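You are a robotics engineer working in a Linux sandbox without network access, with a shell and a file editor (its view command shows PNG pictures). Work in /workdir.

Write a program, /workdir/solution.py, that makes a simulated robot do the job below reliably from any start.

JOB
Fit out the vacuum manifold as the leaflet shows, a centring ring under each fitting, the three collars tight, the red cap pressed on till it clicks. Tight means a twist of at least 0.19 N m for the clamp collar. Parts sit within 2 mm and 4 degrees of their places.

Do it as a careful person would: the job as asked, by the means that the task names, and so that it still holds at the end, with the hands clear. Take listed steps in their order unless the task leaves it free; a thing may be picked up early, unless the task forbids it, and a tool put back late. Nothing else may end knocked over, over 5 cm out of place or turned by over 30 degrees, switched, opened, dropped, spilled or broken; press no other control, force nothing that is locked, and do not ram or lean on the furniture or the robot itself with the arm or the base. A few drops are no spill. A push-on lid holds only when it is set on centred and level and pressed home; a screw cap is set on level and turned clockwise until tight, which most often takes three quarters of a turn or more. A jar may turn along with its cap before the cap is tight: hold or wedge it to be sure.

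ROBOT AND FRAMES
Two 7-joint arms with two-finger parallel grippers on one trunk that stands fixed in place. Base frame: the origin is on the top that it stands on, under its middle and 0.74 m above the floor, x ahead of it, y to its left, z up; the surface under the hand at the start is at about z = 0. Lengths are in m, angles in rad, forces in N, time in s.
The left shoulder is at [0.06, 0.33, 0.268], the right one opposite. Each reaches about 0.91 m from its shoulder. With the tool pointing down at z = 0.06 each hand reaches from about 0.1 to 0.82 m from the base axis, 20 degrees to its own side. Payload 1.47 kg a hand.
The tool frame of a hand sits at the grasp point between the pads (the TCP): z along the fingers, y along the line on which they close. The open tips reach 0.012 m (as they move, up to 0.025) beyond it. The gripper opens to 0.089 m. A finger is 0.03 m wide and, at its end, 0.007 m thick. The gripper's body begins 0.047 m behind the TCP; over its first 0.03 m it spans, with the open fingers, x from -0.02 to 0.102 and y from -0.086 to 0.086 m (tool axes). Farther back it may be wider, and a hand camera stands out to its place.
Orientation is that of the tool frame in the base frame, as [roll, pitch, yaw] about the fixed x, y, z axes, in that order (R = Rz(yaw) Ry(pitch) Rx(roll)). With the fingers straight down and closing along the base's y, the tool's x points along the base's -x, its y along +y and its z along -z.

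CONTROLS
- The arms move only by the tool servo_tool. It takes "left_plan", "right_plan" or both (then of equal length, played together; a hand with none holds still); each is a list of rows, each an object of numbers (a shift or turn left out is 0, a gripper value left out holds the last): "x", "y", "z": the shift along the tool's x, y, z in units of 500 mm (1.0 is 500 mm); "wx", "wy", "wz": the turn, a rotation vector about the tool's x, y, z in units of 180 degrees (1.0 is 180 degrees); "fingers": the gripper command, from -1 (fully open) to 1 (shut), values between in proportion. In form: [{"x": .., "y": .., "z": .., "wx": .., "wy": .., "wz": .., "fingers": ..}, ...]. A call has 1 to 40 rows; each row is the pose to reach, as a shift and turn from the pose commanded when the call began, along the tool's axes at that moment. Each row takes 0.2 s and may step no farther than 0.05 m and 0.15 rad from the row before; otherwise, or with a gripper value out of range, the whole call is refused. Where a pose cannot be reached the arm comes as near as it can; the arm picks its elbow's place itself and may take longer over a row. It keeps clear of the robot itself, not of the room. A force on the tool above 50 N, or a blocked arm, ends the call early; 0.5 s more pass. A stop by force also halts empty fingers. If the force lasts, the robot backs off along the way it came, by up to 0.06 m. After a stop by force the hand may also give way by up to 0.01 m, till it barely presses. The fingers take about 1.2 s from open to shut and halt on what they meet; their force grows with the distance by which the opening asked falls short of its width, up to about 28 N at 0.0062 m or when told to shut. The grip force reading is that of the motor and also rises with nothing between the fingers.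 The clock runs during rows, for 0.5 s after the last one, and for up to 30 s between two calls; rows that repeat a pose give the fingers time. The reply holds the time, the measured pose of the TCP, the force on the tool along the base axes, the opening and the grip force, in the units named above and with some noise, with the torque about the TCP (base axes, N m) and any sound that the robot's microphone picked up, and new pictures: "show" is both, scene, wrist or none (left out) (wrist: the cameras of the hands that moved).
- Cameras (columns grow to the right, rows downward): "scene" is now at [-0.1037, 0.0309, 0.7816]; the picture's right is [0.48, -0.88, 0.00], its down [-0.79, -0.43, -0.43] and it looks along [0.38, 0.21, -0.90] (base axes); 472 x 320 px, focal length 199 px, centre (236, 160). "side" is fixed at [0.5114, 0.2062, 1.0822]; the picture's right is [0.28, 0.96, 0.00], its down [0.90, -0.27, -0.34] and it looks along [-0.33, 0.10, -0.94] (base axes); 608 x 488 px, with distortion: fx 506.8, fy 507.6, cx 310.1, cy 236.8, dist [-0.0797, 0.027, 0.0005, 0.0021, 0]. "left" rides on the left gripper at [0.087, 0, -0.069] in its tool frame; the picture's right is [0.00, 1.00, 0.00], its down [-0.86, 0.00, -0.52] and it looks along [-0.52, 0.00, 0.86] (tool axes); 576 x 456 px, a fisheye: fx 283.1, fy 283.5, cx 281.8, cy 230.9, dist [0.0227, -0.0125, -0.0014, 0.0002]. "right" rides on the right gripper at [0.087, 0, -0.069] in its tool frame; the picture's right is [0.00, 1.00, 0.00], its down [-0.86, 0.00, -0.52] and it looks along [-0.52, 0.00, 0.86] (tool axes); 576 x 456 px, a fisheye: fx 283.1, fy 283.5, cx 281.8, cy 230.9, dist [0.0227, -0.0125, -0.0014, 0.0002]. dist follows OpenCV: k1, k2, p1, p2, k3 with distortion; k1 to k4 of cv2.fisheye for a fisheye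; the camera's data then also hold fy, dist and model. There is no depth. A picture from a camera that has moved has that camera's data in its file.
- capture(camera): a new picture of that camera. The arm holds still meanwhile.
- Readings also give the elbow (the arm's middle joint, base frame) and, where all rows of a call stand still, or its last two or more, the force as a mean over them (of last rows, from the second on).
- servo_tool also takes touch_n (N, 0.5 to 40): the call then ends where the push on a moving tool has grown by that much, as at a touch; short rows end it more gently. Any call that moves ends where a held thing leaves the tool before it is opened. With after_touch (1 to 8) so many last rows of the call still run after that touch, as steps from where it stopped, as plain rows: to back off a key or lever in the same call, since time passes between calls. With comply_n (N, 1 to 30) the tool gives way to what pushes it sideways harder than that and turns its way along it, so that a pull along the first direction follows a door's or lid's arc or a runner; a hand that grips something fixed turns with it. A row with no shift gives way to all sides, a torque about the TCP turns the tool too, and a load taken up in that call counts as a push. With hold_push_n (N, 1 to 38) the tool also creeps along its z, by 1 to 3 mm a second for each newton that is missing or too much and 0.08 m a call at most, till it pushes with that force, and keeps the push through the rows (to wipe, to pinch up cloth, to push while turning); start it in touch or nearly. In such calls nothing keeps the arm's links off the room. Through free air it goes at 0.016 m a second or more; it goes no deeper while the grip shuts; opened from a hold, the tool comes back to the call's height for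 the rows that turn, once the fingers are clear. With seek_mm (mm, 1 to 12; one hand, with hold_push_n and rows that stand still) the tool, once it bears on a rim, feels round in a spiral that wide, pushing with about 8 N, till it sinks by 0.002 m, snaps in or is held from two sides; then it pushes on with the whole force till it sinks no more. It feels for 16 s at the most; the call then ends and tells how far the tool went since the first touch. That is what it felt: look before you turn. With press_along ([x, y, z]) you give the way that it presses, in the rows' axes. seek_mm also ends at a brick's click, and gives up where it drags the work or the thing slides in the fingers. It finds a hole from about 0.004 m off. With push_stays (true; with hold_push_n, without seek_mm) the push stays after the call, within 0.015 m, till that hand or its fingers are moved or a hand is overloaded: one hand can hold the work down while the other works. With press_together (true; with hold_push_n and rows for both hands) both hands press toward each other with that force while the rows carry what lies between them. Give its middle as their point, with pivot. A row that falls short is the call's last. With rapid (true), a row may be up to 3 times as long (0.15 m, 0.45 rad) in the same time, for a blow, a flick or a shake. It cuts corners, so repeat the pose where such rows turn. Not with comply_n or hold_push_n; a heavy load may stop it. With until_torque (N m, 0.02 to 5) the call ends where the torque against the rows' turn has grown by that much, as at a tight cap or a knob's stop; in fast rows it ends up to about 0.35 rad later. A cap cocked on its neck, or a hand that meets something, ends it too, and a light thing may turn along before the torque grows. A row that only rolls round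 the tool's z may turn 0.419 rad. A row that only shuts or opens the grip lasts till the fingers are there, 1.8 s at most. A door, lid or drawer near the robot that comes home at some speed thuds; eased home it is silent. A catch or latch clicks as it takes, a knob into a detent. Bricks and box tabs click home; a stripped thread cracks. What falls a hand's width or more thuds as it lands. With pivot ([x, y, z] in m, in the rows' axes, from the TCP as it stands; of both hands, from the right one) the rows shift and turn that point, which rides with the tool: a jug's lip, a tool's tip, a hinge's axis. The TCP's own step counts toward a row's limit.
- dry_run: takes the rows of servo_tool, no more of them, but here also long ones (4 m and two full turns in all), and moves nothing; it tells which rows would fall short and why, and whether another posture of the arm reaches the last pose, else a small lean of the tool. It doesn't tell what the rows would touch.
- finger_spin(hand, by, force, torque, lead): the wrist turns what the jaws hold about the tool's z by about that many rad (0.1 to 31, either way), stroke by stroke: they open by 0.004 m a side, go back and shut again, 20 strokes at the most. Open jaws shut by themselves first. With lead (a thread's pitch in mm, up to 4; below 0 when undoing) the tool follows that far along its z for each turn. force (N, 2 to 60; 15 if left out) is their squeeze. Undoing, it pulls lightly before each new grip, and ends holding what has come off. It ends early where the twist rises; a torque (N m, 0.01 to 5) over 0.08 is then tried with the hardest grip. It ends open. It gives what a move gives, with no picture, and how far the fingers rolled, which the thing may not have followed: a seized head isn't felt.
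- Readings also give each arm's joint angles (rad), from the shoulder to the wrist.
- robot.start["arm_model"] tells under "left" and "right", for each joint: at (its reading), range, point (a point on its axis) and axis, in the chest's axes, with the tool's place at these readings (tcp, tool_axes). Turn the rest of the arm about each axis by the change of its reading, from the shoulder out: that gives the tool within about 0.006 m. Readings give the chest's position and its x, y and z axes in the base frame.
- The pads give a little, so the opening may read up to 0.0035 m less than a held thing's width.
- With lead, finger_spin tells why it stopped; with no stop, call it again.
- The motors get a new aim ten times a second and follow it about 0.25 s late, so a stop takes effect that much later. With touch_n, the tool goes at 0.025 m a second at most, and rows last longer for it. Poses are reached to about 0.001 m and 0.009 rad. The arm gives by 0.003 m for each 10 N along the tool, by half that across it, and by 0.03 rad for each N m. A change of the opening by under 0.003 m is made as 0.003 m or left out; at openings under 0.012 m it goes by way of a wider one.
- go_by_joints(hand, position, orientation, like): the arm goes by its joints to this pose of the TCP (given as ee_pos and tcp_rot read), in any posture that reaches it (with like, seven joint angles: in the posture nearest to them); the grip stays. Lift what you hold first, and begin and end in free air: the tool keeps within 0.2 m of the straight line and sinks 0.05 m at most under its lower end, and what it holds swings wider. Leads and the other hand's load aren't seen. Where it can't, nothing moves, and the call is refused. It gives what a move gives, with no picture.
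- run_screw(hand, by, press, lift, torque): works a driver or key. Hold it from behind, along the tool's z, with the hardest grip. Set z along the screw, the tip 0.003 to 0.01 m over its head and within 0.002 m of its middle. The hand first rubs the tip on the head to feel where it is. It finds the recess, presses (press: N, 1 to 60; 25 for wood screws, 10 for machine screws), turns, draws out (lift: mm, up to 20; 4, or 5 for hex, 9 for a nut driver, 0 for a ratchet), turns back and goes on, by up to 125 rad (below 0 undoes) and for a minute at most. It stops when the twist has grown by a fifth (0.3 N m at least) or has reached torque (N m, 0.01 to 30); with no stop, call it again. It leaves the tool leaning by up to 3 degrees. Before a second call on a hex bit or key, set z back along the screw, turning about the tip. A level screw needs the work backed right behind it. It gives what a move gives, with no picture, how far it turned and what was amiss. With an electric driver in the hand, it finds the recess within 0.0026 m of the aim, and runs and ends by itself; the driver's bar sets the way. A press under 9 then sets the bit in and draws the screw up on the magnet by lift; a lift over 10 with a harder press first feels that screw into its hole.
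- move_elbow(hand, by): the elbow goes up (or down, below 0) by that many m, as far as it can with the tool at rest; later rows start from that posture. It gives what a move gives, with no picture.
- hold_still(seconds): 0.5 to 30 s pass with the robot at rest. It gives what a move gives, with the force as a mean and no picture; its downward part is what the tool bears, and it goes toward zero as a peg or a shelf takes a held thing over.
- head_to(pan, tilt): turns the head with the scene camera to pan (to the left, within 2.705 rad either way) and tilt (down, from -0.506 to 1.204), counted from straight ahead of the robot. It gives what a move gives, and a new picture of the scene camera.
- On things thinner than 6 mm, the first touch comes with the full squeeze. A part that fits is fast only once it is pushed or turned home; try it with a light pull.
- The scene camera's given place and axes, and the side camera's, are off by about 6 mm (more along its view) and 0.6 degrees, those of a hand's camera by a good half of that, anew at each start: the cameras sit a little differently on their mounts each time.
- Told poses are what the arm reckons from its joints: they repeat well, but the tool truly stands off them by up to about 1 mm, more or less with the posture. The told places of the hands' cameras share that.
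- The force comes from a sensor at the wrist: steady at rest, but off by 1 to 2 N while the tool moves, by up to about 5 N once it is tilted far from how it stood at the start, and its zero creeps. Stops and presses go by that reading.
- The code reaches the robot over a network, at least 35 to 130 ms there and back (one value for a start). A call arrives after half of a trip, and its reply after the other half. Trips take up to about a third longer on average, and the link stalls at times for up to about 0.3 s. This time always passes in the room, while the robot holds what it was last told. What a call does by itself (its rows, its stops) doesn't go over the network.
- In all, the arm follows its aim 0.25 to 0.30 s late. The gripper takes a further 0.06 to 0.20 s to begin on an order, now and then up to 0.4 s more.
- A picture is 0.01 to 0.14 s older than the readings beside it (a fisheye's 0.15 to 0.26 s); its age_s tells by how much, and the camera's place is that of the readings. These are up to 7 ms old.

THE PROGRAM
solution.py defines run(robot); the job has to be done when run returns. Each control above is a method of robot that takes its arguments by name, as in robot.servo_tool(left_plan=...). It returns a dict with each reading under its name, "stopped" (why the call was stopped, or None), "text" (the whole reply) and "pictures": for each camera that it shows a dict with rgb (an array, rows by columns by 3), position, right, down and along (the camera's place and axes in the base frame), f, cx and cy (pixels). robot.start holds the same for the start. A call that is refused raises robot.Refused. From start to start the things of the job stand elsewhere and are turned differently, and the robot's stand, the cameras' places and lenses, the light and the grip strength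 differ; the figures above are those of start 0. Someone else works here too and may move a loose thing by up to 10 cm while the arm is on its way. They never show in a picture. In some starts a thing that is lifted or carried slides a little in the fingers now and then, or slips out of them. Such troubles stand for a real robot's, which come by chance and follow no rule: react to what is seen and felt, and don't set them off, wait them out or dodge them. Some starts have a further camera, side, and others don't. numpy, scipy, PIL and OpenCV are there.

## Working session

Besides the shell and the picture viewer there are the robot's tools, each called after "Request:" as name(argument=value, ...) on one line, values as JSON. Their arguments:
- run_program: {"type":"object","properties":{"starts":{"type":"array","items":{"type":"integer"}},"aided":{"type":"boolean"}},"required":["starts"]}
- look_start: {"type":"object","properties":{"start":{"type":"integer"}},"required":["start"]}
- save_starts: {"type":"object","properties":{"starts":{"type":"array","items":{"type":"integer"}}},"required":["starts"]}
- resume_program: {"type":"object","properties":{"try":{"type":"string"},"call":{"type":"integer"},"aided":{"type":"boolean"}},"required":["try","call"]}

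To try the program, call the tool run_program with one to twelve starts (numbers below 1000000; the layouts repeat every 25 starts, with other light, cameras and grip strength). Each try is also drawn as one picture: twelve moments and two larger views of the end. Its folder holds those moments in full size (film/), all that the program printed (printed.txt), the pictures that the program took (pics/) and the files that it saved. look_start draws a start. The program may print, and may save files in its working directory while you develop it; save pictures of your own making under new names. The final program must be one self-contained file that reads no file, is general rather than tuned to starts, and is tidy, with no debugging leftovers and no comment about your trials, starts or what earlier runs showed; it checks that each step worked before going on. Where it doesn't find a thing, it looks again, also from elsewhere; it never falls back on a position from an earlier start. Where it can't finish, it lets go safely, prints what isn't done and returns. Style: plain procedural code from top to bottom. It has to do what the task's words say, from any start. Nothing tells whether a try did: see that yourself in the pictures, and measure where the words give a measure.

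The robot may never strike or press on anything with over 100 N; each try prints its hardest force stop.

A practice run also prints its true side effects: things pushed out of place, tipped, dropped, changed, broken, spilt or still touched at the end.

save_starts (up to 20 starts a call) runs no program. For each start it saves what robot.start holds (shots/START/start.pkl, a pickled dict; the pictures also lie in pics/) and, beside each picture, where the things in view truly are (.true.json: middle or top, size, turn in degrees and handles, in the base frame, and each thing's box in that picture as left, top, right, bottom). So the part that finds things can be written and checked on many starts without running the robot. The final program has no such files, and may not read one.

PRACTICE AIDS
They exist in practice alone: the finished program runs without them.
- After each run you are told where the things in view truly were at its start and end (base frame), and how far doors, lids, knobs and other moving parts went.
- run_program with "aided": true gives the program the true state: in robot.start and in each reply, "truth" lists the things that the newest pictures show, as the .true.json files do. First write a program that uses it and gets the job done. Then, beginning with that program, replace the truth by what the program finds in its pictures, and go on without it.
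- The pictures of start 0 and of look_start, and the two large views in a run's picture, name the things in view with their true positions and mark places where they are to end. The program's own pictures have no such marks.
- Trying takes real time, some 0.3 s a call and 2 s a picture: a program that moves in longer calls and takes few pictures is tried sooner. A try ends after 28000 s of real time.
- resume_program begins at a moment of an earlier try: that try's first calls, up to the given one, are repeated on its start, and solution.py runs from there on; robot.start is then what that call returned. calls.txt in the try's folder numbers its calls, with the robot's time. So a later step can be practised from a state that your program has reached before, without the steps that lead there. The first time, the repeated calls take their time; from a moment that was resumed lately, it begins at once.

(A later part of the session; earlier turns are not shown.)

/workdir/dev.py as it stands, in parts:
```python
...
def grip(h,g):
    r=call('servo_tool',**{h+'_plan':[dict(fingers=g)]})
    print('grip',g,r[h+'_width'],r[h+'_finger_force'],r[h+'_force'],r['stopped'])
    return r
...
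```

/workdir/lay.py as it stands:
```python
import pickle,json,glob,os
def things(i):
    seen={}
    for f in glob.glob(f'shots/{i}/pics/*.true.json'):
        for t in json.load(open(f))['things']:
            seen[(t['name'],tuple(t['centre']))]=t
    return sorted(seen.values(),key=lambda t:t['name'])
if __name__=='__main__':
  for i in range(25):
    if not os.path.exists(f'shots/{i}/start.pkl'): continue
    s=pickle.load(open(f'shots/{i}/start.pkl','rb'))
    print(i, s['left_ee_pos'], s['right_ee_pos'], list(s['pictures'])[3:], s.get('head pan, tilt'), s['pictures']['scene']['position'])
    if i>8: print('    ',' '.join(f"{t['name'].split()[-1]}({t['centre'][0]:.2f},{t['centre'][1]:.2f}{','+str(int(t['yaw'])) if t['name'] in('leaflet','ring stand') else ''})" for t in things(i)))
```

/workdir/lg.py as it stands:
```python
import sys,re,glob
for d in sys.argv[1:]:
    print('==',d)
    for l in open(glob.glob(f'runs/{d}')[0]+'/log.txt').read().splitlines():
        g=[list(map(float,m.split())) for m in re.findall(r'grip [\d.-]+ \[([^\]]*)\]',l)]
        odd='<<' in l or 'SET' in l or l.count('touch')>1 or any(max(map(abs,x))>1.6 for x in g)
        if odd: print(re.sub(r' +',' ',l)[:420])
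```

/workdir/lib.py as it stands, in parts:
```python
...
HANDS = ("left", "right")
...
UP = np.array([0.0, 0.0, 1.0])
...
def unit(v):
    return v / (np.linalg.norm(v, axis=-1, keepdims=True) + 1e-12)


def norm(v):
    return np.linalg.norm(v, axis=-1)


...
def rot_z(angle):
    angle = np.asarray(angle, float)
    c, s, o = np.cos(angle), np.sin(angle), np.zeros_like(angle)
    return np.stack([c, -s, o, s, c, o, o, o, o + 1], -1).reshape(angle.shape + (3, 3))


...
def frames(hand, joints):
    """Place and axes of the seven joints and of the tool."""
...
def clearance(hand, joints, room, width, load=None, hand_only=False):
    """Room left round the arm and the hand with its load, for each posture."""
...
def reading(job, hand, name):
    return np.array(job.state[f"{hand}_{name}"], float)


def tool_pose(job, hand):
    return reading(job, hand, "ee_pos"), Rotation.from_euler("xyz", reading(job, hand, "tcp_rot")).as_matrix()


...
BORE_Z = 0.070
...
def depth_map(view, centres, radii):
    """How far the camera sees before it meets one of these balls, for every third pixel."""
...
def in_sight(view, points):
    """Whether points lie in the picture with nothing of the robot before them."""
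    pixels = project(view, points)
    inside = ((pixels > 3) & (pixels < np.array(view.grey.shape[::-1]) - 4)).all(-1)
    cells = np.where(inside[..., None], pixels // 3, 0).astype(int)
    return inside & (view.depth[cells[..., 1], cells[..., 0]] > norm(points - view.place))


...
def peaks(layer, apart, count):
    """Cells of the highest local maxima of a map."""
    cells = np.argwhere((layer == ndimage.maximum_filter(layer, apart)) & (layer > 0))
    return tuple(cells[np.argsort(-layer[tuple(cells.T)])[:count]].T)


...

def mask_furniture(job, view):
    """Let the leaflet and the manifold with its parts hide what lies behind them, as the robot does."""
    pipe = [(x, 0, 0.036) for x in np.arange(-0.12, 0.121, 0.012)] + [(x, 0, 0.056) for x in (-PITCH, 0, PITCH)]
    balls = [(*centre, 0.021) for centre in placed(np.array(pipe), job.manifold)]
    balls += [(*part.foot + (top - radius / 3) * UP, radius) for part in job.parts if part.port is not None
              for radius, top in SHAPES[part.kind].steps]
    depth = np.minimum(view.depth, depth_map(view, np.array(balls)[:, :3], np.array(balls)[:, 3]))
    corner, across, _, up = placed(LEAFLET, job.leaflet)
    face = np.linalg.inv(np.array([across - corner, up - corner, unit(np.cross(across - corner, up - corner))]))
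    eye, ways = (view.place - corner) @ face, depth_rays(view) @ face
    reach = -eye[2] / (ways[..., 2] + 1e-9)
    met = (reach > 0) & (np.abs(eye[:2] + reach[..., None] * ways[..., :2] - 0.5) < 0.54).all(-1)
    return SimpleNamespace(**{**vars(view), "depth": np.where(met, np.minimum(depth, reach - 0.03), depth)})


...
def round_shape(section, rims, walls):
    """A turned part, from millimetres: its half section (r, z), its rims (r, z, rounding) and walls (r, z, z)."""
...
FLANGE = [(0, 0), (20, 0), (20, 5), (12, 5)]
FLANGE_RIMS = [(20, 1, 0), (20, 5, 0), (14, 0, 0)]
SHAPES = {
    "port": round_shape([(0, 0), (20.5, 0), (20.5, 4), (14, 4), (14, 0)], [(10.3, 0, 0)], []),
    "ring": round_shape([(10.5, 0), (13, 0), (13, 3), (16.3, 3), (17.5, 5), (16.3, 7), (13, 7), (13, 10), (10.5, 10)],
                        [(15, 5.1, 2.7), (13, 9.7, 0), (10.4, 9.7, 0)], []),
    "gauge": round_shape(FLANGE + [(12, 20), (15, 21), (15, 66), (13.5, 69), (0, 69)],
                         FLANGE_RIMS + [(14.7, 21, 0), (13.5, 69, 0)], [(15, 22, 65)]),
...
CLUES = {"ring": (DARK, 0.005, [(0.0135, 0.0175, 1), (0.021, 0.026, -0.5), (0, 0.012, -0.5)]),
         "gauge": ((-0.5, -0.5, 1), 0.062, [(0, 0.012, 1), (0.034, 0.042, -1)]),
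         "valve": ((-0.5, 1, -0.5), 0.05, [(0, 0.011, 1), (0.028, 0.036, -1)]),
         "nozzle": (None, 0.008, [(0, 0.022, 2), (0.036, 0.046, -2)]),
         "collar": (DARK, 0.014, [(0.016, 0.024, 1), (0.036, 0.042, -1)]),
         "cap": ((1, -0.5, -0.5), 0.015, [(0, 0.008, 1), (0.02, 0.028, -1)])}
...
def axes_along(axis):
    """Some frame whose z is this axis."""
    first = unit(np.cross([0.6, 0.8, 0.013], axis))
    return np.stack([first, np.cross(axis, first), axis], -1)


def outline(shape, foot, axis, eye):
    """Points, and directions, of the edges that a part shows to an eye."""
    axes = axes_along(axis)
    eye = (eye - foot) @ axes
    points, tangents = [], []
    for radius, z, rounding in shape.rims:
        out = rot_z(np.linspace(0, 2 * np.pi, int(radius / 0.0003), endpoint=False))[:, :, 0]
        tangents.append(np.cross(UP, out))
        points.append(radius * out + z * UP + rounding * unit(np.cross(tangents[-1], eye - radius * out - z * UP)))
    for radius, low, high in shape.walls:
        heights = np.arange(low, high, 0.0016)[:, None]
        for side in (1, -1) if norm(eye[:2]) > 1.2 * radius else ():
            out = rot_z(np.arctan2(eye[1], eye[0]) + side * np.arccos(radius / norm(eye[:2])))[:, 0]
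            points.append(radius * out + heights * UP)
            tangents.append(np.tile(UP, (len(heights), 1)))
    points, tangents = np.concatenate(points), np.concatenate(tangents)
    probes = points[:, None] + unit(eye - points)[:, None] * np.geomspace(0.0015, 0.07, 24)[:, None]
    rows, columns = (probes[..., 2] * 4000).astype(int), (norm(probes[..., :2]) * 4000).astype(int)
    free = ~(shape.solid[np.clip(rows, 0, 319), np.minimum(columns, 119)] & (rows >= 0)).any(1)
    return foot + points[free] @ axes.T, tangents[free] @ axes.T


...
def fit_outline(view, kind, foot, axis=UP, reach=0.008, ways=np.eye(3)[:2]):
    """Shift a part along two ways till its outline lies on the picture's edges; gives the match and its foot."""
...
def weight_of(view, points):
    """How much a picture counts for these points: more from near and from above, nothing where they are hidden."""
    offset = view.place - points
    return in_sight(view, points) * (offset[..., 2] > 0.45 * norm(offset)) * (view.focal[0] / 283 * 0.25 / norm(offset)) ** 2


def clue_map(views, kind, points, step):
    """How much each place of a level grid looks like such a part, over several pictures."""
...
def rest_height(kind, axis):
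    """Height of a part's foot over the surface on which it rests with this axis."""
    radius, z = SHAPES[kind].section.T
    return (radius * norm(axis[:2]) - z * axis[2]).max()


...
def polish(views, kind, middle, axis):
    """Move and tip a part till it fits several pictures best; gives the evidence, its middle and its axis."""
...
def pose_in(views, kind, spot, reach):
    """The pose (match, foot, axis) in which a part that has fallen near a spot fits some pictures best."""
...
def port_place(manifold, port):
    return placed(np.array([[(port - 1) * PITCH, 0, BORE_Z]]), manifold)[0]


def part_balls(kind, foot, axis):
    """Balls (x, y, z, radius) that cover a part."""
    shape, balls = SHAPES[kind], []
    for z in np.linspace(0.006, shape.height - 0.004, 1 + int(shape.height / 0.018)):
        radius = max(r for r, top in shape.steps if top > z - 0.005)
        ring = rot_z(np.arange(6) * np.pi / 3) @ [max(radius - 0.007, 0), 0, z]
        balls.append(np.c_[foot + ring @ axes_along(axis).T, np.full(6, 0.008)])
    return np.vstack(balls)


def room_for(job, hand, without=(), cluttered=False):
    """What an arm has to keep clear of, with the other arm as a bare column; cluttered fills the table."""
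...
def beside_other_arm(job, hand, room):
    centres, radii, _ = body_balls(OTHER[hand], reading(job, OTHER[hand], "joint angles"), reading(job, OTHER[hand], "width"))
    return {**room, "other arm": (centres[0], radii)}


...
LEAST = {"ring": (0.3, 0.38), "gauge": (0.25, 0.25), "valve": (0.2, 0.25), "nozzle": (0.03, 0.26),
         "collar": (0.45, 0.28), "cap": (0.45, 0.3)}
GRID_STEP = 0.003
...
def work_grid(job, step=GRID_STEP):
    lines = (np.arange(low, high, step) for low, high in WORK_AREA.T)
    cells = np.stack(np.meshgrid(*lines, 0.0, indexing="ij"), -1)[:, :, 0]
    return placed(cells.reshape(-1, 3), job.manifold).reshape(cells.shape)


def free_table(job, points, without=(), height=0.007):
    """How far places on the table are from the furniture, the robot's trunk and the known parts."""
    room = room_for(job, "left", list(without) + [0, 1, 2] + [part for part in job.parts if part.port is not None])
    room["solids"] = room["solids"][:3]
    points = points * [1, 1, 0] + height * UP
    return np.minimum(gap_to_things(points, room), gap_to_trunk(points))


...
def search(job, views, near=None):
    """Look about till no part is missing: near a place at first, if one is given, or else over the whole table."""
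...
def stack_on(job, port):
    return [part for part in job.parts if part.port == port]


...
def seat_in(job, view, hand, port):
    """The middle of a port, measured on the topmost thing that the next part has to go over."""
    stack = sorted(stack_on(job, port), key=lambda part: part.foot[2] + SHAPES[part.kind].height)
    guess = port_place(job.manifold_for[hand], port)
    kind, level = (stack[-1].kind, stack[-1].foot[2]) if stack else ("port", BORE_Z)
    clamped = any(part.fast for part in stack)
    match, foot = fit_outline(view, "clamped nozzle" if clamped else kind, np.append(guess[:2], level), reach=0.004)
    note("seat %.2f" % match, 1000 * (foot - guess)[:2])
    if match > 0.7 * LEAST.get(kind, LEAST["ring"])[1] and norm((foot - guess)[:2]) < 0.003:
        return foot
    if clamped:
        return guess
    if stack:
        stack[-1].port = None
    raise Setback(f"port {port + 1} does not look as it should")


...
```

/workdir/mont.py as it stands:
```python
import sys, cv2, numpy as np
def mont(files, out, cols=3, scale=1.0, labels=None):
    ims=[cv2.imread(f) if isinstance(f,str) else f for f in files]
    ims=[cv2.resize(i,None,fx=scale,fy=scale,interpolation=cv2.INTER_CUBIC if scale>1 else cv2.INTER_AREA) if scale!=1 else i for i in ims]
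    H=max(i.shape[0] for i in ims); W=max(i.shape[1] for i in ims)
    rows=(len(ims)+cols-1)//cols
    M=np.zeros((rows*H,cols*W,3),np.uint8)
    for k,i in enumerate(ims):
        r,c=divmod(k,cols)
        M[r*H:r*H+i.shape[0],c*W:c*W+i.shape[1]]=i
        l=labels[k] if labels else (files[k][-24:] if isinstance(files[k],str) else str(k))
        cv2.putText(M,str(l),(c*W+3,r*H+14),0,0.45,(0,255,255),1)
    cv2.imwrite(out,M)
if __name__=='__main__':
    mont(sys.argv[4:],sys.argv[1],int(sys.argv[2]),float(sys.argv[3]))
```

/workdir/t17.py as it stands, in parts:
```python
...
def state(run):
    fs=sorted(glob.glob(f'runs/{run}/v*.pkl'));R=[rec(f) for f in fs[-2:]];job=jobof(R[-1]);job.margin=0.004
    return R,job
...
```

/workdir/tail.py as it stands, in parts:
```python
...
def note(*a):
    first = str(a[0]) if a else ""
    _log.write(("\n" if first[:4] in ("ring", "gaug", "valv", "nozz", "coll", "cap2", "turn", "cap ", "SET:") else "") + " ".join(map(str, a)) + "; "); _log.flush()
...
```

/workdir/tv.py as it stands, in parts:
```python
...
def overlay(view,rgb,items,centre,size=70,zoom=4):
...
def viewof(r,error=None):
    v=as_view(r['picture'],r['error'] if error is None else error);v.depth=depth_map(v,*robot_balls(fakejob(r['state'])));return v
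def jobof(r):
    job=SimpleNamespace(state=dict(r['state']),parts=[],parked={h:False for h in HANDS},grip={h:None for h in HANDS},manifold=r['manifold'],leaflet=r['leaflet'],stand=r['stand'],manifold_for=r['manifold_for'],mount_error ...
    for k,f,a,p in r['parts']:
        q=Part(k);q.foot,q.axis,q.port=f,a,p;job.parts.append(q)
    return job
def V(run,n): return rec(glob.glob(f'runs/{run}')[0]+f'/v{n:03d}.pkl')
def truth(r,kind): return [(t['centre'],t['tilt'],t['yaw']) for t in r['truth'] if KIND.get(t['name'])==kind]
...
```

```bash
cd /workdir && python3 lg.py 020_start9 020_start10 020_start11 020_start12 020_start13 020_start16 | cut -c1-330; cat runs/020_start14/log.txt; echo; head -c 2500 runs/020_start15/log.txt | tr -s ' '
```

```text
== 020_start9
valve1 l c0.6 l0.00>0.00 ; v44 hover 0.40 [ 0.7 -3. 0. ]; v45 near 0.48 [-0.1 0.8]; <<call 215 servo_tool ['stopped in row 8 (left hand): the held thing left the tool; the commanded pose is now the ', 'stopped in row 8 (left hand): the held thing left the tool; the commanded pose is now the ']>> 
SET: the valve slipped out of the fingers; v46 v47 v48 inspect 0.45 [452.1 682.9 20.3] [-6.5 7.4 -1.5]; 
valve1 l c0.8 l0.60>1.12 <<stage>>; v49 hover 0.49 [-1.9 1.6 0. ]; v50 near 0.40 [ 0.7 -0.2]; <<refused left [-1.37, 0.55, 0.24, 1.64, 0.44, 1.26, 0.95] [-1.29, 1.15, 0.58, 0.8, 0.22, 2.15, -2.3] >>; 
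cap touch [ 0.4 0.1 -0.1]; <<call 579 servo_tool ['heard: snap']>> 17/2@-1.4; 
== 020_start10
SET: the gauge is not between the fingers; 
gauge0 r c0.2 l0.00>0.00 ; v39 hover 0.02 [-10.8 -7.9 0. ]; <<replan>>; 
cap touch [ 0.3 -0.3 0. ]; <<call 541 servo_tool ['heard: snap']>> 18/4@-1.6; 
== 020_start11
SET: the gauge is not between the fingers; 
gauge0 l c0.1 l0.00>0.00 ; v40 hover 0.03 [-2. 4.4 0. ]; <<replan>>; 
cap touch [-0. 0.1 0. ]; <<call 545 servo_tool ['heard: snap']>> 15/4@-1.4; 
== 020_start12
ring0 l c1.5 l0.00>0.00 ; v28 hover 0.78 [ 0. -0.6 0. ]; v29 near 0.60 [-0. 0.1]; v30 grip 0.61 [1.5]; seat 0.80 [-0. -0.1]; touch [ 0.9 -0. 1.9]; v31 grip 0.60 [0.1]; touch [1.6 0.4 2.1]; touch [0.9 1.1 1.5]; v32 set 0.77 [0.6 0.7]; 
collar2 l c1.3 l0.25>-0.25 ; <<refused left [0.53, -0.39, 0.0, 0.89, 0.01, 2.31, 0.16] [0.95, -1.38, 0.31, 2.0, -0.2, 1.26, 0.71] >>; <<refused left [0.74, -0.89, 0.16, 1.45, -0.1, 1.78, 0.43] [0.95, -1.38, 0.31, 2.0, -0.2, 1.26, 0.71] >>; v63 hover 0.51 [-0.2 -0.7 0. ]; v64 near 0.50 [-0.2 -0.2]; v65 grip 0.64 [0.3]; seat 0.47 
cap touch [-0.5 0.2 0.7]; <<call 561 servo_tool ['heard: snap']>> 22/2@-0.7; 
== 020_start13
gauge0 l c0.5 l0.00>0.00 ; v38 hover 0.52 [0. 0.7 0. ]; v39 near 0.54 [0.1 0.1]; v40 grip 0.51 [-0.6]; seat 0.77 [ 0.6 -1.1]; touch [ 0.2 -0. 2.1]; v41 grip 0.47 [-0.6]; touch [ 1. -0.4 2.3]; touch [0.5 1.7 0.3]; v42 set 0.51 [-0.4 0.9]; 
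collar2 l c2.8 l0.00>0.00 ; <<refused left [0.78, -0.4, 0.0, 0.9, 0.01, 2.3, -0.1] [0.47, -1.03, 0.08, 0.46, -0.05, 2.77, -0.33] >>; <<refused left [0.62, -0.71, 0.04, 0.68, -0.02, 2.54, -0.21] [0.47, -1.03, 0.08, 0.46, -0.05, 2.77, -0.33] >>; v62 hover 0.52 [-0.5 -0. 0. ]; v63 near 0.43 [-0.1 -0.1]; v64 grip 0.41 [-0.6]; seat 0
cap touch [ 0.4 0.4 -0.6]; <<call 543 servo_tool ['heard: snap']>> 20/2@-1.8; 
== 020_start16
SET: the collar is not between the fingers; 
collar2 l c0.5 l0.00>0.00 ; v60 hover 0.02 [9.9 1.7 0. ]; <<replan>>; 
cap touch [ 0.3 -0.2 -0.2]; <<call 529 servo_tool ['heard: snap']>> 20/3@-1.6; 
v1 v18 v19 v20 v21 v22 v23 v24 inspect 0.76 [461.6 429.4  15.7] [ 0.  0. 10.]; v25 <<refused right [0.85, -0.48, 0.13, 1.19, 0.64, 1.79, 0.3] [1.73, -0.56, -0.29, 2.02, 1.63, 0.46, 0.03] >>; <<refused right [0.85, -0.48, 0.13, 1.19, 0.64, 1.79, 0.3] [1.29, -0.52, -0.08, 1.61, 1.13, 1.12, 0.17] >>; v26 
v1 v18 v19 v20 v21 v22 v23 
ring0 l c1.4 l0.00>0.00 ; v24 hover 0.79 [1.8 0.2 0. ]; v25 near 0.68 [-0.4 0.2]; v26 grip 0.66 [0.6]; seat 0.78 [-0.2 0. ]; touch [ 0.6 -0.6 0.3]; v27 set 0.77 [ 0.8 -0.3]; 
ring1 l c1.3 l0.00>0.00 ; v28 hover 0.76 [2.6 1.8 0. ]; v29 near 0.65 [-0.2 -0.3]; v30 grip 0.57 [0.3]; seat 0.81 [-0.1 0.3]; touch [-0.4 -0.4 0.7]; v31 set 0.78 [ 0.3 -0.2]; 
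ring2 l c1.2 l0.00>0.00 ; v32 hover 0.74 [ 0.6 -0.2 0. ]; v33 near 0.58 [ 0. -0.4]; v34 grip 0.61 [-0.1]; seat 0.78 [-0.3 0.2]; touch [ 0.3 -0.5 0. ]; v35 set 0.78 [ 0.8 -0.3]; 
gauge0 l c0.4 l0.00>0.00 ; v36 hover 0.55 [-0.2 0.4 0. ]; v37 near 0.47 [ 0. -0.3]; <<call 175 servo_tool ['stopped in row 7 (left hand): the held thing left the tool; the commanded pose is now the ', 'stopped in row 7 (left hand): the held thing left the tool; the commanded pose is now the ']>> 
SET: the gauge slipped out of the fingers; v38 v39 v40 inspect 0.53 [254.7 73.3 0.5] [ 0. 0. 10.]; 
gauge0 l c0.5 l0.00>0.00 ; v41 hover 0.50 [-0.1 0.6 0. ]; v42 near 0.50 [-0.1 -0.2]; v43 grip 0.52 [0.]; seat 0.76 [-0.1 -0.9]; touch [-0.3 0.3 0.6]; v44 set 0.47 [-0.5 0.3]; 
valve1 r c1.4 l0.25>-0.25 ; v45 hover 0.52 [-1. -0.1 0. ]; v46 near 0.51 [1.1 0.1]; v47 grip 0.47 [-0.8]; seat 0.69 [0.5 0.7]; touch [-0.2 -0.2 0.2]; v48 set 0.40 [-0.7 0.2]; 
nozzle2 r c0.2 l0.00>0.00 ; v49 hover 0.32 [-0. 0.5 0. ]; v50 near 0.39 [-0.5 0.5]; v51 grip 0.38 [-0.5]; seat 0.72 [0.2 0.8]; touch [-0.2 -0. 0.8]; v52 set 0.31 [-0.4 -0.4]; 
collar0 r c2.2 l0.25>0.25 ; v53 hover 0.48 [-1.1 -0.3 0. ]; v54 near 0.40 [1.3 0.1]; v55 grip 0.43 [3.3]; seat 0.21 [-0.5 3.6]; 
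SET: port 1 does not look as it should; 
gauge0 r c0.1 l0.00>0.00 ; v56 hover 0.36 [-1. 0.1 0. ]; v57 near 0.41 [-0.1 -0.1]; v58 grip 0.41 [0.2]; seat 0.70 [-0.6 0.2]; touch [0.3 0.5 0. ]; v59 set 0.34 [ 0.2 -0.6]; 
collar0 r c1.0 l0.25>0.25 ; v60 hover 0.57 [-0.3 -0.8 0. ]; v61 near 0.45 [ 0.3 -0.4]; v62 grip 0.50 [0.1]; seat 0.20 [-0.1 4. ]; 
SET: port 1 does not look as it should; 
gauge0 r c0.1 l0.00>0.00 ; v63 hover 0.39 [0.1 0.2 0. ]; v64 near 0.42 [-0. -0.2]; v65 grip 0.46 [-0.]; seat 0.69 [-0.3 0.4]; touch [-0.1 0.4 -0.3]; v66 set 0.35 [0.2 0.6]; 
collar0 r c0.9 l0.25>0.25 ; v67 hover 0.57 [-0.7 -0.3 0. ]; v68 near 0.44 [ 0.6 -0.3]; v69 grip 0.48 [0.4]; seat 0.21 [0.5 3.9]; 
SET: port 1 does not look as it should; 
gauge0 r c0.1 l0.00>0.00 ; v70 hover 0.36 [-0.2 -1.1 0. ]; v71 near 0.40 [ 0.4 -0. ]; v72 grip 0.45 
```

```bash
cd /workdir && cat > t20.py <<'E'
from tv import *
ims=[]
for n in (55,62):
    r=V('020_start15',n);v=viewof(r);job=jobof(r)
    g=[p for p in job.parts if p.kind=='gauge'][0]
    ims.append(overlay(v,r['picture']['rgb'],[('gauge',g.foot,UP)],g.foot+0.04*UP,size=80,zoom=4))
cv2.imwrite('v/a.png',np.hstack(ims))
E
python3 t20.py
```

```text
(no output)
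```

View /workdir/v/a.png

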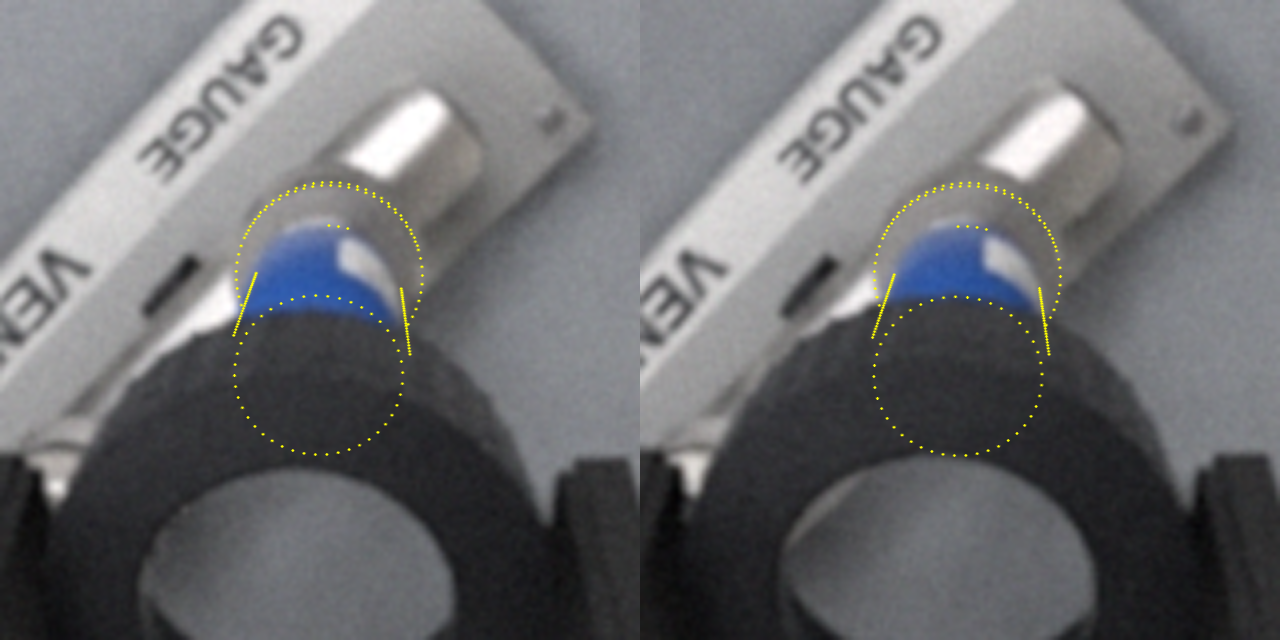

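```bash
cd /workdir && ls runs/020_start14 | head -20; tail -14 runs/020_start14/calls.txt | cut -c1-400; grep -h -i refus runs/020_*/calls.txt | cut -c1-300 | head
```

```text
calls.txt
film
film.png
log.txt
pics
printed.txt
solution.py
v001.pkl
v002.pkl
v003.pkl
v004.pkl
v005.pkl
v006.pkl
v007.pkl
v008.pkl
v009.pkl
v010.pkl
v011.pkl
v012.pkl
v013.pkl
97 144.4 s capture
98 148.3 s go_by_joints
99 149.4 s hold_still
100 149.5 s capture
101 152.8 s go_by_joints
102 154.4 s go_by_joints
103 156.2 s go_by_joints
104 157.6 s go_by_joints
105 158.8 s go_by_joints
106 160.3 s go_by_joints
107 162.1 s go_by_joints
108 163.6 s go_by_joints
109 164.7 s hold_still
110 164.8 s capture
```

```bash
cd /workdir && cat > t21.py <<'E'
from tv import *
import lib
r=V('020_start14',26);job=jobof(r)
for h in HANDS: print(h,reading(job,h,'joint angles'),reading(job,h,'ee_pos'))
print([(p.kind,p.foot) for p in job.parts if p.foot is None])
for h in HANDS:
    q=reading(job,h,'joint angles')
    room=beside_other_arm(job,h,room_for(job,h,cluttered=True))
    print(h,clearance(h,[q],room,0.088),clearance(h,[q],room_for(job,h,cluttered=True),0.088))
# refusals
for h,a,b in [('right',[0.85, -0.48, 0.13, 1.19, 0.64, 1.79, 0.3],[1.29, -0.52, -0.08, 1.61, 1.13, 1.12, 0.17]),('left',[0.74, -0.89, 0.16, 1.45, -0.1, 1.78, 0.43],[0.95, -1.38, 0.31, 2.0, -0.2, 1.26, 0.71]),('left',[0.62, -0.71, 0.04, 0.68, -0.02, 2.54, -0.21],[0.47, -1.03, 0.08, 0.46, -0.05, 2.77, -0.33]),('left',[-1.37, 0.55, 0.24, 1.64, 0.44, 1.26, 0.95],[-1.29, 1.15, 0.58, 0.8, 0.22, 2.15, -2.3])]:
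    print(frames(h,np.array(a))[7][0],frames(h,np.array(b))[7][0],frames(h,np.array(b))[7][1][:,2], frames(h,np.array(b))[3][0],frames(h,np.array(b))[5][0])
E
python3 t21.py; grep -rn "Refused" x*.py t*.py dev*.py | head -5
```

```text
left [ 0.086 -0.396  0.003  0.892  0.009  2.302  1.295] [0.2436 0.3108 0.6897]
right [ 2.562 -0.63  -0.679  2.857  2.634 -0.866 -0.286] [ 0.0646 -0.186   0.1121]
[('collar', None)]
left [0.0922] [0.0922]
right [0.0166] [0.0166]
[ 0.0512 -0.0231  0.7325] [0.043  0.0614 0.7912] [-0.5758  0.8105 -0.1073] [ 0.0363 -0.4274  0.5483] [ 0.1367 -0.1786  0.7748]
[0.1408 0.1963 0.707 ] [0.0472 0.1838 0.6905] [ 0.7259 -0.6476 -0.2315] [-0.1149  0.547   0.3727] [-0.1229  0.378   0.6804]
[0.0302 0.3433 0.7101] [-0.1484  0.4279  0.6265] [ 0.7327 -0.3439 -0.5873] [-0.1418  0.4278  0.4637] [-0.3679  0.5352  0.71  ]
[0.3698 0.7769 0.1321] [0.4168 0.6886 0.1675] [ 0.0004 -0.8988 -0.4384] [0.1667 0.5962 0.3476] [0.3602 0.8881 0.3214]
```

```bash
cd /workdir && grep -n "nozz" runs/019_start2/log.txt | tr -s ' ' | cut -c1-200 | head -3; grep -A3 "nozzle2" runs/019_start2/log.txt | tr -s ' ' | cut -c1-900 | head -8; python3 - <<'E'
from tv import *
r=V('019_start2',75); print([t for t in r['truth'] if t['name']=='hose nozzle'])
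E
```

```text
14:nozzle2 l c0.4 l0.00>0.00 ; v65 hover 0.44 [0.3 0.2 0. ]; v66 near 0.41 [-0.2 -0.1]; 
16:nozzle2 l c2.4 l0.00>0.00 <<stage>>; v74 hover 0.08 [-9.2 10. 0. ]; v75 v76 inspect 0.01 [568.2 335.5 39.2] [ 9.1 -2. -3.6]; v77 v78 v79 v80 inspect 0.17 [514.9 569.1 1.9] [-1.7 9.8 -0.9]; v81 v82 
17:SET: no hand gets at the nozzle; 
nozzle2 l c0.4 l0.00>0.00 ; v65 hover 0.44 [0.3 0.2 0. ]; v66 near 0.41 [-0.2 -0.1]; 
SET: dropped on purpose; v67 v68 v69 inspect 0.22 [413. 98.2 48.4] [-5.3 6.1 -5.8]; v70 inspect 0.10 [159.4 384.3 20.3] [-4.5 -8. -4. ]; v71 v72 v73 inspect 0.26 [409.9 351.9 -9.4] [-9.1 4.2 -0.2]; 
nozzle2 l c2.4 l0.00>0.00 <<stage>>; v74 hover 0.08 [-9.2 10. 0. ]; v75 v76 inspect 0.01 [568.2 335.5 39.2] [ 9.1 -2. -3.6]; v77 v78 v79 v80 inspect 0.17 [514.9 569.1 1.9] [-1.7 9.8 -0.9]; v81 v82 v83 v84 v85 inspect 0.03 [ 317.1 -243.4 25.5] [ 4. -8.6 -3.1]; v86 inspect 0.27 [ 49. -16.4 19.2] [-1.8 -8.4 -5.1]; <<replan>>; 
SET: no hand gets at the nozzle; 
SET: no hand gets at the nozzle; 
SET: no hand gets at the nozzle; 
[{'name': 'hose nozzle', 'centre': [0.509, 0.623, 0.013], 'size': [0.04, 0.04, 0.054], 'yaw': -11.0, 'tilt': 106, 'foot_top_z': [-0.021, 0.048]}]
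```

```bash
cd /workdir && cat > t22.py <<'E'
from tv import *
ims=[]
for n in range(66,87):
    r=V('019_start2',n);v=viewof(r)
    t=[t for t in r['truth'] if t['name']=='hose nozzle']
    if not t: continue
    c=np.array(t[0]['centre'])
    w=weight_of(v,c)
    print(n,c,t[0]['tilt'],t[0]['yaw'],'w %.2f'%w,r['tag'][:3])
    if w>0.2 and n>66: ims.append(overlay(v,r['picture']['rgb'],[],c,size=80,zoom=2))
cv2.imwrite('v/a.png',np.hstack(ims[:5]))
r=V('019_start2',66);job=jobof(r);print(job.manifold,job.leaflet,(c-job.manifold*[1,1,0])@rot_z(job.manifold[2]))
E
python3 t22.py
```

```text
66 [0.558 0.581 0.027] 0 102.0 w 4.05 ['take', 'move_on', 'work_through']
67 [0.509 0.623 0.013] 106 -11.0 w 0.69 ['look_from', 'look_at', 'search']
68 [0.509 0.623 0.013] 106 -11.0 w 0.00 ['look_from', 'look_at', 'inspect']
69 [0.509 0.623 0.013] 106 -11.0 w 0.00 ['look_from', 'look_at', 'inspect']
70 [0.509 0.623 0.013] 106 -11.0 w 0.00 ['look_from', 'look_at', 'inspect']
71 [0.509 0.623 0.013] 106 -11.0 w 0.79 ['look_from', 'look_at', 'search']
72 [0.509 0.623 0.013] 106 -11.0 w 0.00 ['look_from', 'look_at', 'inspect']
73 [0.509 0.623 0.013] 106 -11.0 w 0.00 ['look_from', 'look_at', 'inspect']
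74 [0.509 0.623 0.013] 106 -11.0 w 0.47 ['take', 'move_on', 'work_through']
75 [0.509 0.623 0.013] 106 -11.0 w 0.00 ['look_from', 'look_at', 'inspect']
76 [0.509 0.623 0.013] 106 -11.0 w 0.00 ['look_from', 'look_at', 'inspect']
77 [0.509 0.623 0.013] 106 -11.0 w 0.00 ['look_from', 'look_at', 'search']
78 [0.509 0.623 0.013] 106 -11.0 w 0.37 ['look_from', 'look_at', 'search']
79 [0.509 0.623 0.013] 106 -11.0 w 1.56 ['look_from', 'look_at', 'inspect']
80 [0.509 0.623 0.013] 106 -11.0 w 1.80 ['look_from', 'look_at', 'inspect']
81 [0.509 0.623 0.013] 106 -11.0 w 0.00 ['look_from', 'look_at', 'search']
82 [0.509 0.623 0.013] 106 -11.0 w 0.00 ['look_from', 'look_at', 'search']
83 [0.509 0.623 0.013] 106 -11.0 w 0.00 ['look_from', 'look_at', 'search']
84 [0.509 0.623 0.013] 106 -11.0 w 0.00 ['look_from', 'look_at', 'inspect']
85 [0.509 0.623 0.013] 106 -11.0 w 0.00 ['look_from', 'look_at', 'inspect']
86 [0.509 0.623 0.013] 106 -11.0 w 0.00 ['look_from', 'look_at', 'inspect']
[ 0.2499  0.1739 -2.3622] [ 0.5508  0.0706 -2.3483] [-0.5    -0.1374  0.013 ]
```

View /workdir/v/a.png

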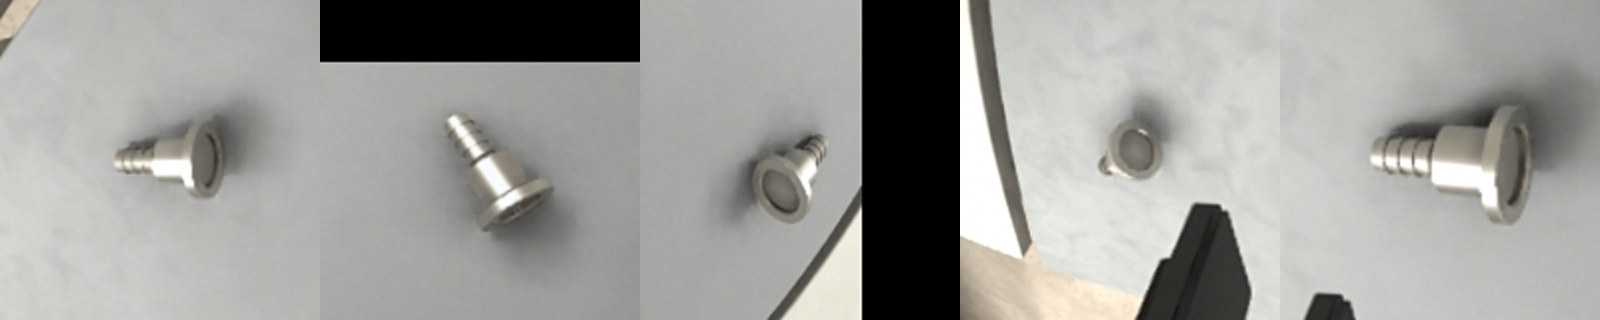

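```bash
cd /workdir && cat > t23.py <<'E'
from tv import *
r=V('019_start2',67);job=jobof(r);v=mask_furniture(job,viewof(r))
c=np.array([0.509,0.623,0.0])
print(job.state['left_ee_pos'],[ (p.kind,p.foot) for p in job.parts if p.port is None])
grid=work_grid(job)
for n in (67,71,74,78,79,80):
    r=V('019_start2',n);v=mask_furniture(job,viewof(r))
    t=time.time();print(n,pose_in([v],'nozzle',c,0.025),time.time()-t)
    free = free_table(job, grid, height=0.012) > 0.004
    clues = np.max([clue_map([v], 'nozzle', grid + height * UP, GRID_STEP) for height in (0.016, CLUES['nozzle'][1])], 0)
    cells=peaks(clues*free,11,6)
    print(np.c_[grid[cells][:,:2],clues[cells]].round(3).tolist())
E
python3 t23.py
```

```text
[0.5065, 0.5446, 0.2178] [('collar', array([ 0.1338, -0.0206,  0.    ])), ('collar', array([0.4013, 0.1034, 0.    ])), ('collar', array([0.228 , 0.0542, 0.    ])), ('cap', array([0.136 , 0.2007, 0.    ])), ('nozzle', None)]
67 (np.float64(0.2429024423237064), array([ 0.5151,  0.5925, -0.005 ]), array([0., 0., 1.])) 0.35628366470336914
[[0.52, 0.585, 0.47], [0.417, 0.403, 0.467], [0.447, 0.466, 0.437], [0.389, 0.341, 0.388], [0.384, 0.078, 0.37], [0.314, 0.178, 0.333]]
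71 (np.float64(0.2833405757394567), array([0.5139, 0.5957, 0.0228]), array([-0.0277,  0.961 , -0.2751])) 0.3670327663421631
[[0.514, 0.587, 0.455], [0.129, 0.345, 0.381], [0.197, 0.459, 0.362], [0.417, 0.403, 0.361], [0.277, 0.289, 0.352], [0.452, 0.479, 0.348]]
74 (np.float64(0.26609663687181817), array([0.5101, 0.5998, 0.0151]), array([ 0.7936,  0.3871, -0.4694])) 0.25974059104919434
[[0.663, 0.333, 0.556], [0.503, 0.572, 0.486], [0.445, 0.468, 0.413], [0.208, 0.222, 0.377], [0.415, 0.401, 0.355], [0.511, 0.082, 0.344]]
78 (np.float64(0.4039424210915057), array([0.513, 0.595, 0.019]), array([-0.1084,  0.9141, -0.3907])) 0.25843310356140137
[[0.456, 0.462, 0.493], [0.426, 0.398, 0.489], [0.066, 0.237, 0.45], [0.398, 0.337, 0.444], [0.522, 0.578, 0.437], [0.51, 0.612, 0.373]]
79 (np.float64(0.3590464622708168), array([0.5099, 0.5966, 0.0181]), array([-0.0391,  0.9721, -0.2312])) 0.4859473705291748
[[0.516, 0.614, 0.502], [0.385, 0.337, 0.432], [0.426, 0.407, 0.423], [0.462, 0.485, 0.342], [0.383, 0.727, 0.309], [0.279, 0.624, 0.254]]
80 (np.float64(0.28790081161305875), array([0.5073, 0.5956, 0.0243]), array([-0.0782,  0.9528, -0.2933])) 0.5709283351898193
[[0.385, 0.346, 0.416], [0.508, 0.606, 0.415], [0.415, 0.405, 0.398], [0.437, 0.498, 0.302], [0.539, 0.451, 0.187], [0.558, 0.457, 0.172]]
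```

```bash
cd /workdir && cat > t24.py <<'E'
from tv import *
job=jobof(V('019_start2',67))
rs=[V('019_start2',n) for n in (79,80)];vs=[mask_furniture(job,viewof(r)) for r in rs]
m,f,a=pose_in(vs,'nozzle',np.array([0.509,0.623,0]),0.025);print(m,f,a,rest_height('nozzle',a))
ims=[overlay(v,r['picture']['rgb'],[('nozzle',f,a)],f+a*0.027,size=55,zoom=6) for v,r in zip(vs,rs)]
cv2.imwrite('v/a.png',np.hstack(ims))
E
python3 t24.py
```

```text
0.30843503677147427 [0.5117 0.596  0.0202] [-0.0579  0.9706 -0.2335] 0.02061464092960208
```

View /workdir/v/a.png

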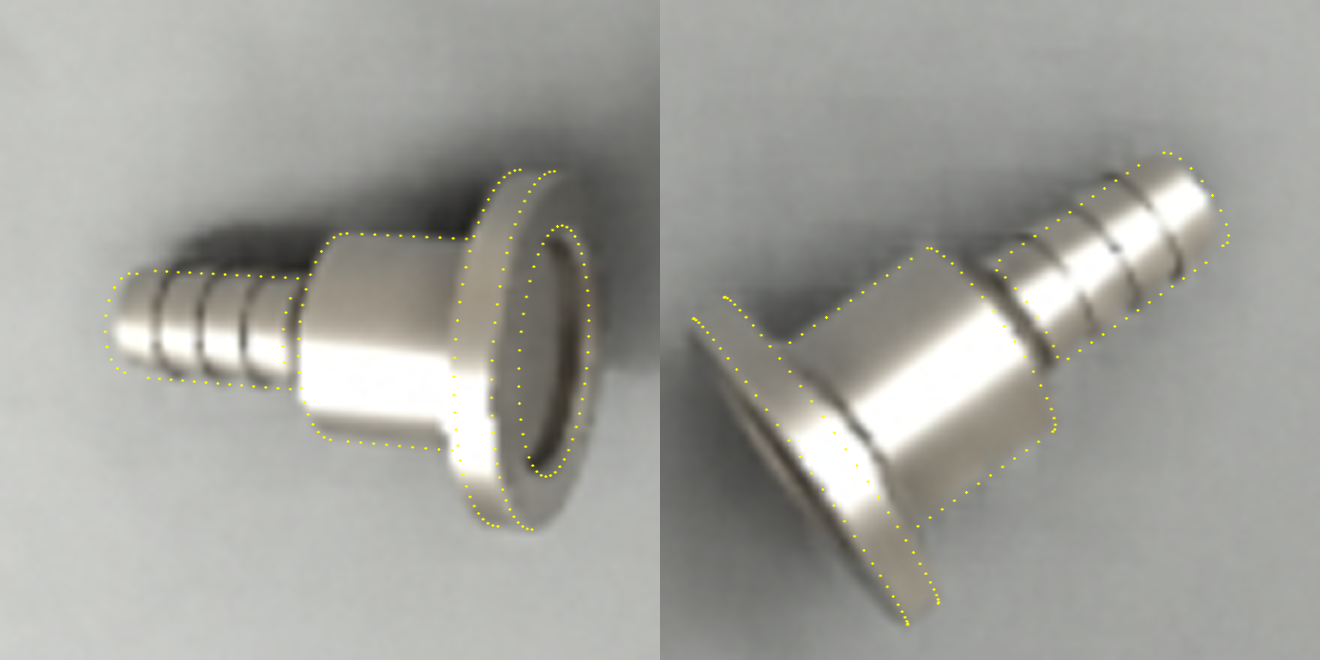

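```bash
cd /workdir && cp -r src src_020 && python3 - <<'E'
import re
def sub(f,a,b,n=1):
    s=open('src/'+f).read(); assert s.count(a)>=1,(f,a); assert n==0 or s.count(a)==n,(f,a,s.count(a)); open('src/'+f,'w').write(s.replace(a,b))
# masks
sub('c_see.py','''def mask_furniture(job, view):''','''def hidden_by(view, balls):
    """The same view, with what lies behind some balls (x, y, z, radius) counted as out of sight."""
    return SimpleNamespace(**{**vars(view), "depth": np.minimum(view.depth, depth_map(view, balls[:, :3], balls[:, 3]))})


def mask_furniture(job, view):''')
sub('c_see.py','''    depth = np.minimum(view.depth, depth_map(view, np.array(balls)[:, :3], np.array(balls)[:, 3]))
''','''    view = hidden_by(view, np.array(balls))
''')
sub('c_see.py','''    return SimpleNamespace(**{**vars(view), "depth": np.where(met, np.minimum(depth, reach - 0.03), depth)})''','''    view.depth = np.where(met, np.minimum(view.depth, reach - 0.03), view.depth)
    return view''')
sub('e_room.py','def part_balls(kind, foot, axis):','def part_balls(kind, foot, axis, around=6):')
sub('e_room.py','''rot_z(np.arange(6) * np.pi / 3) @ [max(radius - 0.007, 0), 0, z]
        balls.append(np.c_[foot + ring @ axes_along(axis).T, np.full(6, 0.008)])''','''rot_z(np.arange(around) * 2 * np.pi / around) @ [max(radius - 0.007, 0), 0, z]
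        balls.append(np.c_[foot + ring @ axes_along(axis).T, np.full(around, 0.008)])''')
sub('h_hand.py','''    stack = sorted(stack_on(job, port), key=lambda part: part.foot[2] + SHAPES[part.kind].height)
    guess = port_place(job.manifold_for[hand], port)
    kind, level = (stack[-1].kind, stack[-1].foot[2]) if stack else ("port", BORE_Z)
    clamped = any(part.fast for part in stack)
    match, foot = fit_outline(view, "clamped nozzle" if clamped else kind, np.append(guess[:2], level), reach=0.004)
    note("seat %.2f" % match, 1000 * (foot - guess)[:2])
    if match > 0.7 * LEAST.get(kind, LEAST["ring"])[1] and norm((foot - guess)[:2]) < 0.003:
        return foot
    if clamped:
        return guess
''','''    stack = sorted(stack_on(job, port), key=lambda part: part.foot[2] + SHAPES[part.kind].height)
    kind, level = (stack[-1].kind, stack[-1].foot[2]) if stack else ("port", BORE_Z)
    kind = "clamped nozzle" if any(part.fast for part in stack) else kind
    guess = np.append(port_place(job.manifold_for[hand], port)[:2], level)
    grip, (place, axes) = job.grip[hand], tool_pose(job, hand)
    view = hidden_by(view, part_balls(grip.part.kind, place + axes @ grip.foot, axes @ grip.axis, around=18))
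    shown = in_sight(view, outline(SHAPES[kind], guess, UP, view.place)[0]).mean()
    match, foot = fit_outline(view, kind, guess, reach=0.004)
    note("seat %.2f/%.1f" % (match, shown), 1000 * (foot - guess)[:2])
    if shown > 0.4 and match > (0.27 if kind in ("port", "ring") else 0.19) and norm(foot - guess) < 0.003:
        return foot
    if shown < 0.4 or kind == "clamped nozzle" or kind not in ("port", "ring") and match > 0.13:
        return guess
''')
# shapes
sub('d_parts.py','FLANGE_RIMS = [(20, 1, 0), (20, 5, 0), (14, 0, 0)]','FLANGE_RIMS = [(20, 0.5, 0), (20, 5, 0), (13.3, 0, 0)]')
sub('d_parts.py','& (rows >= 0)).any(1)','& (rows > 1)).any(1)')
E
python3 build.py && cat > t25.py <<'E'
from tv import *
import lib
job=jobof(V('019_start2',67))
ns=(67,71,74,78,79,80)
rs=[V('019_start2',n) for n in ns];vs=[mask_furniture(job,viewof(r)) for r in rs]
f0=np.array([0.5117,0.596,0.0202]);a0=unit(np.array([-0.0579,0.9706,-0.26]))
st=[]
for d in ('020_start9','020_start10','020_start11','020_start12','020_start13','020_start16','020_start15'):
    L=open(f'runs/{d}/log.txt').read()
    m=re.search(r'nozzle2 [^;]*; (?:<<[^>]*>>; )*v(\d+) hover',L) if (re:=__import__('re')) else None
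    for k in (0,1):
        r=V(d,int(m.group(1))+k);st.append((viewof(r),np.array(truth(r,'nozzle')[0][0])*[1,1,0]))
def score(tag):
    l=[]
    for v in vs:
        _,mid,a=polish([v],'nozzle',f0+a0*0.027,a0);l.append(fit_outline(v,'nozzle',mid-a*0.02715,a,reach=0.001)[0])
    s=[fit_outline(v,'nozzle',f,reach=0.004)[0] for v,f in st]
    print(tag,np.round(l,2),'%.3f'%np.mean(l),np.round(s,2),'%.3f'%np.mean(s))
score('now')
def mk(fr,rims,walls,sec=None): lib.SHAPES['nozzle']=round_shape(FLANGE+(sec or [(12, 26), (6.3, 31), (6.1, 54.3), (0, 54.3)]),fr+rims,walls)
W=[(12, 8, 25), (6.5, 32, 52)]
mk([(20,1,0),(20,5,0),(14,0,0)],[(12, 26, 0), (6.5, 30.5, 0), (6.1, 54.3, 0)],W);score('old rims')
mk(FLANGE_RIMS,[(12, 26, 0), (6.5, 30.5, 0), (5.2, 54, 0)],W,[(12, 26), (6.3, 31), (6.1,50),(5.2, 54), (0, 54)]);score('tip')
mk(FLANGE_RIMS,[(12, 26, 0), (5.2, 54, 0)],W,[(12, 26), (6.3, 31), (6.1,50),(5.2, 54), (0, 54)]);score('tip no neck')
mk(FLANGE_RIMS,[(12, 26, 0), (6.5, 30.5, 0),(6.5,36.5,0),(6.5,42.5,0),(6.5,48.5,0), (5.2, 54, 0)],W,[(12, 26), (6.3, 31), (6.1,50),(5.2, 54), (0, 54)]);score('barbs')
mk(FLANGE_RIMS,[(12, 26, 0), (12,5.5,0),(6.5, 30.5, 0), (5.2, 54, 0)],W,[(12, 26), (6.3, 31), (6.1,50),(5.2, 54), (0, 54)]);score('root')
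E
python3 t25.py
```

```text
now [0.27 0.38 0.39 0.39 0.37 0.36] 0.361 [0.4  0.47 0.31 0.39 0.34 0.36 0.5  0.34 0.5  0.41 0.48 0.47 0.32 0.39] 0.405
old rims [0.26 0.36 0.39 0.4  0.36 0.32] 0.348 [0.41 0.47 0.31 0.39 0.33 0.35 0.5  0.34 0.5  0.41 0.47 0.47 0.32 0.39] 0.406
tip [0.27 0.38 0.4  0.4  0.37 0.37] 0.365 [0.38 0.45 0.29 0.35 0.33 0.34 0.45 0.32 0.45 0.4  0.45 0.45 0.29 0.38] 0.382
tip no neck [0.26 0.41 0.4  0.4  0.38 0.38] 0.371 [0.4  0.48 0.29 0.38 0.34 0.36 0.46 0.34 0.47 0.43 0.46 0.47 0.3  0.4 ] 0.398
barbs [0.24 0.32 0.37 0.37 0.31 0.32] 0.320 [0.31 0.37 0.23 0.29 0.29 0.26 0.39 0.25 0.37 0.33 0.38 0.35 0.25 0.31] 0.313
root [0.27 0.38 0.4  0.4  0.37 0.36] 0.364 [0.36 0.45 0.27 0.33 0.31 0.32 0.43 0.32 0.43 0.4  0.43 0.44 0.27 0.36] 0.365
```

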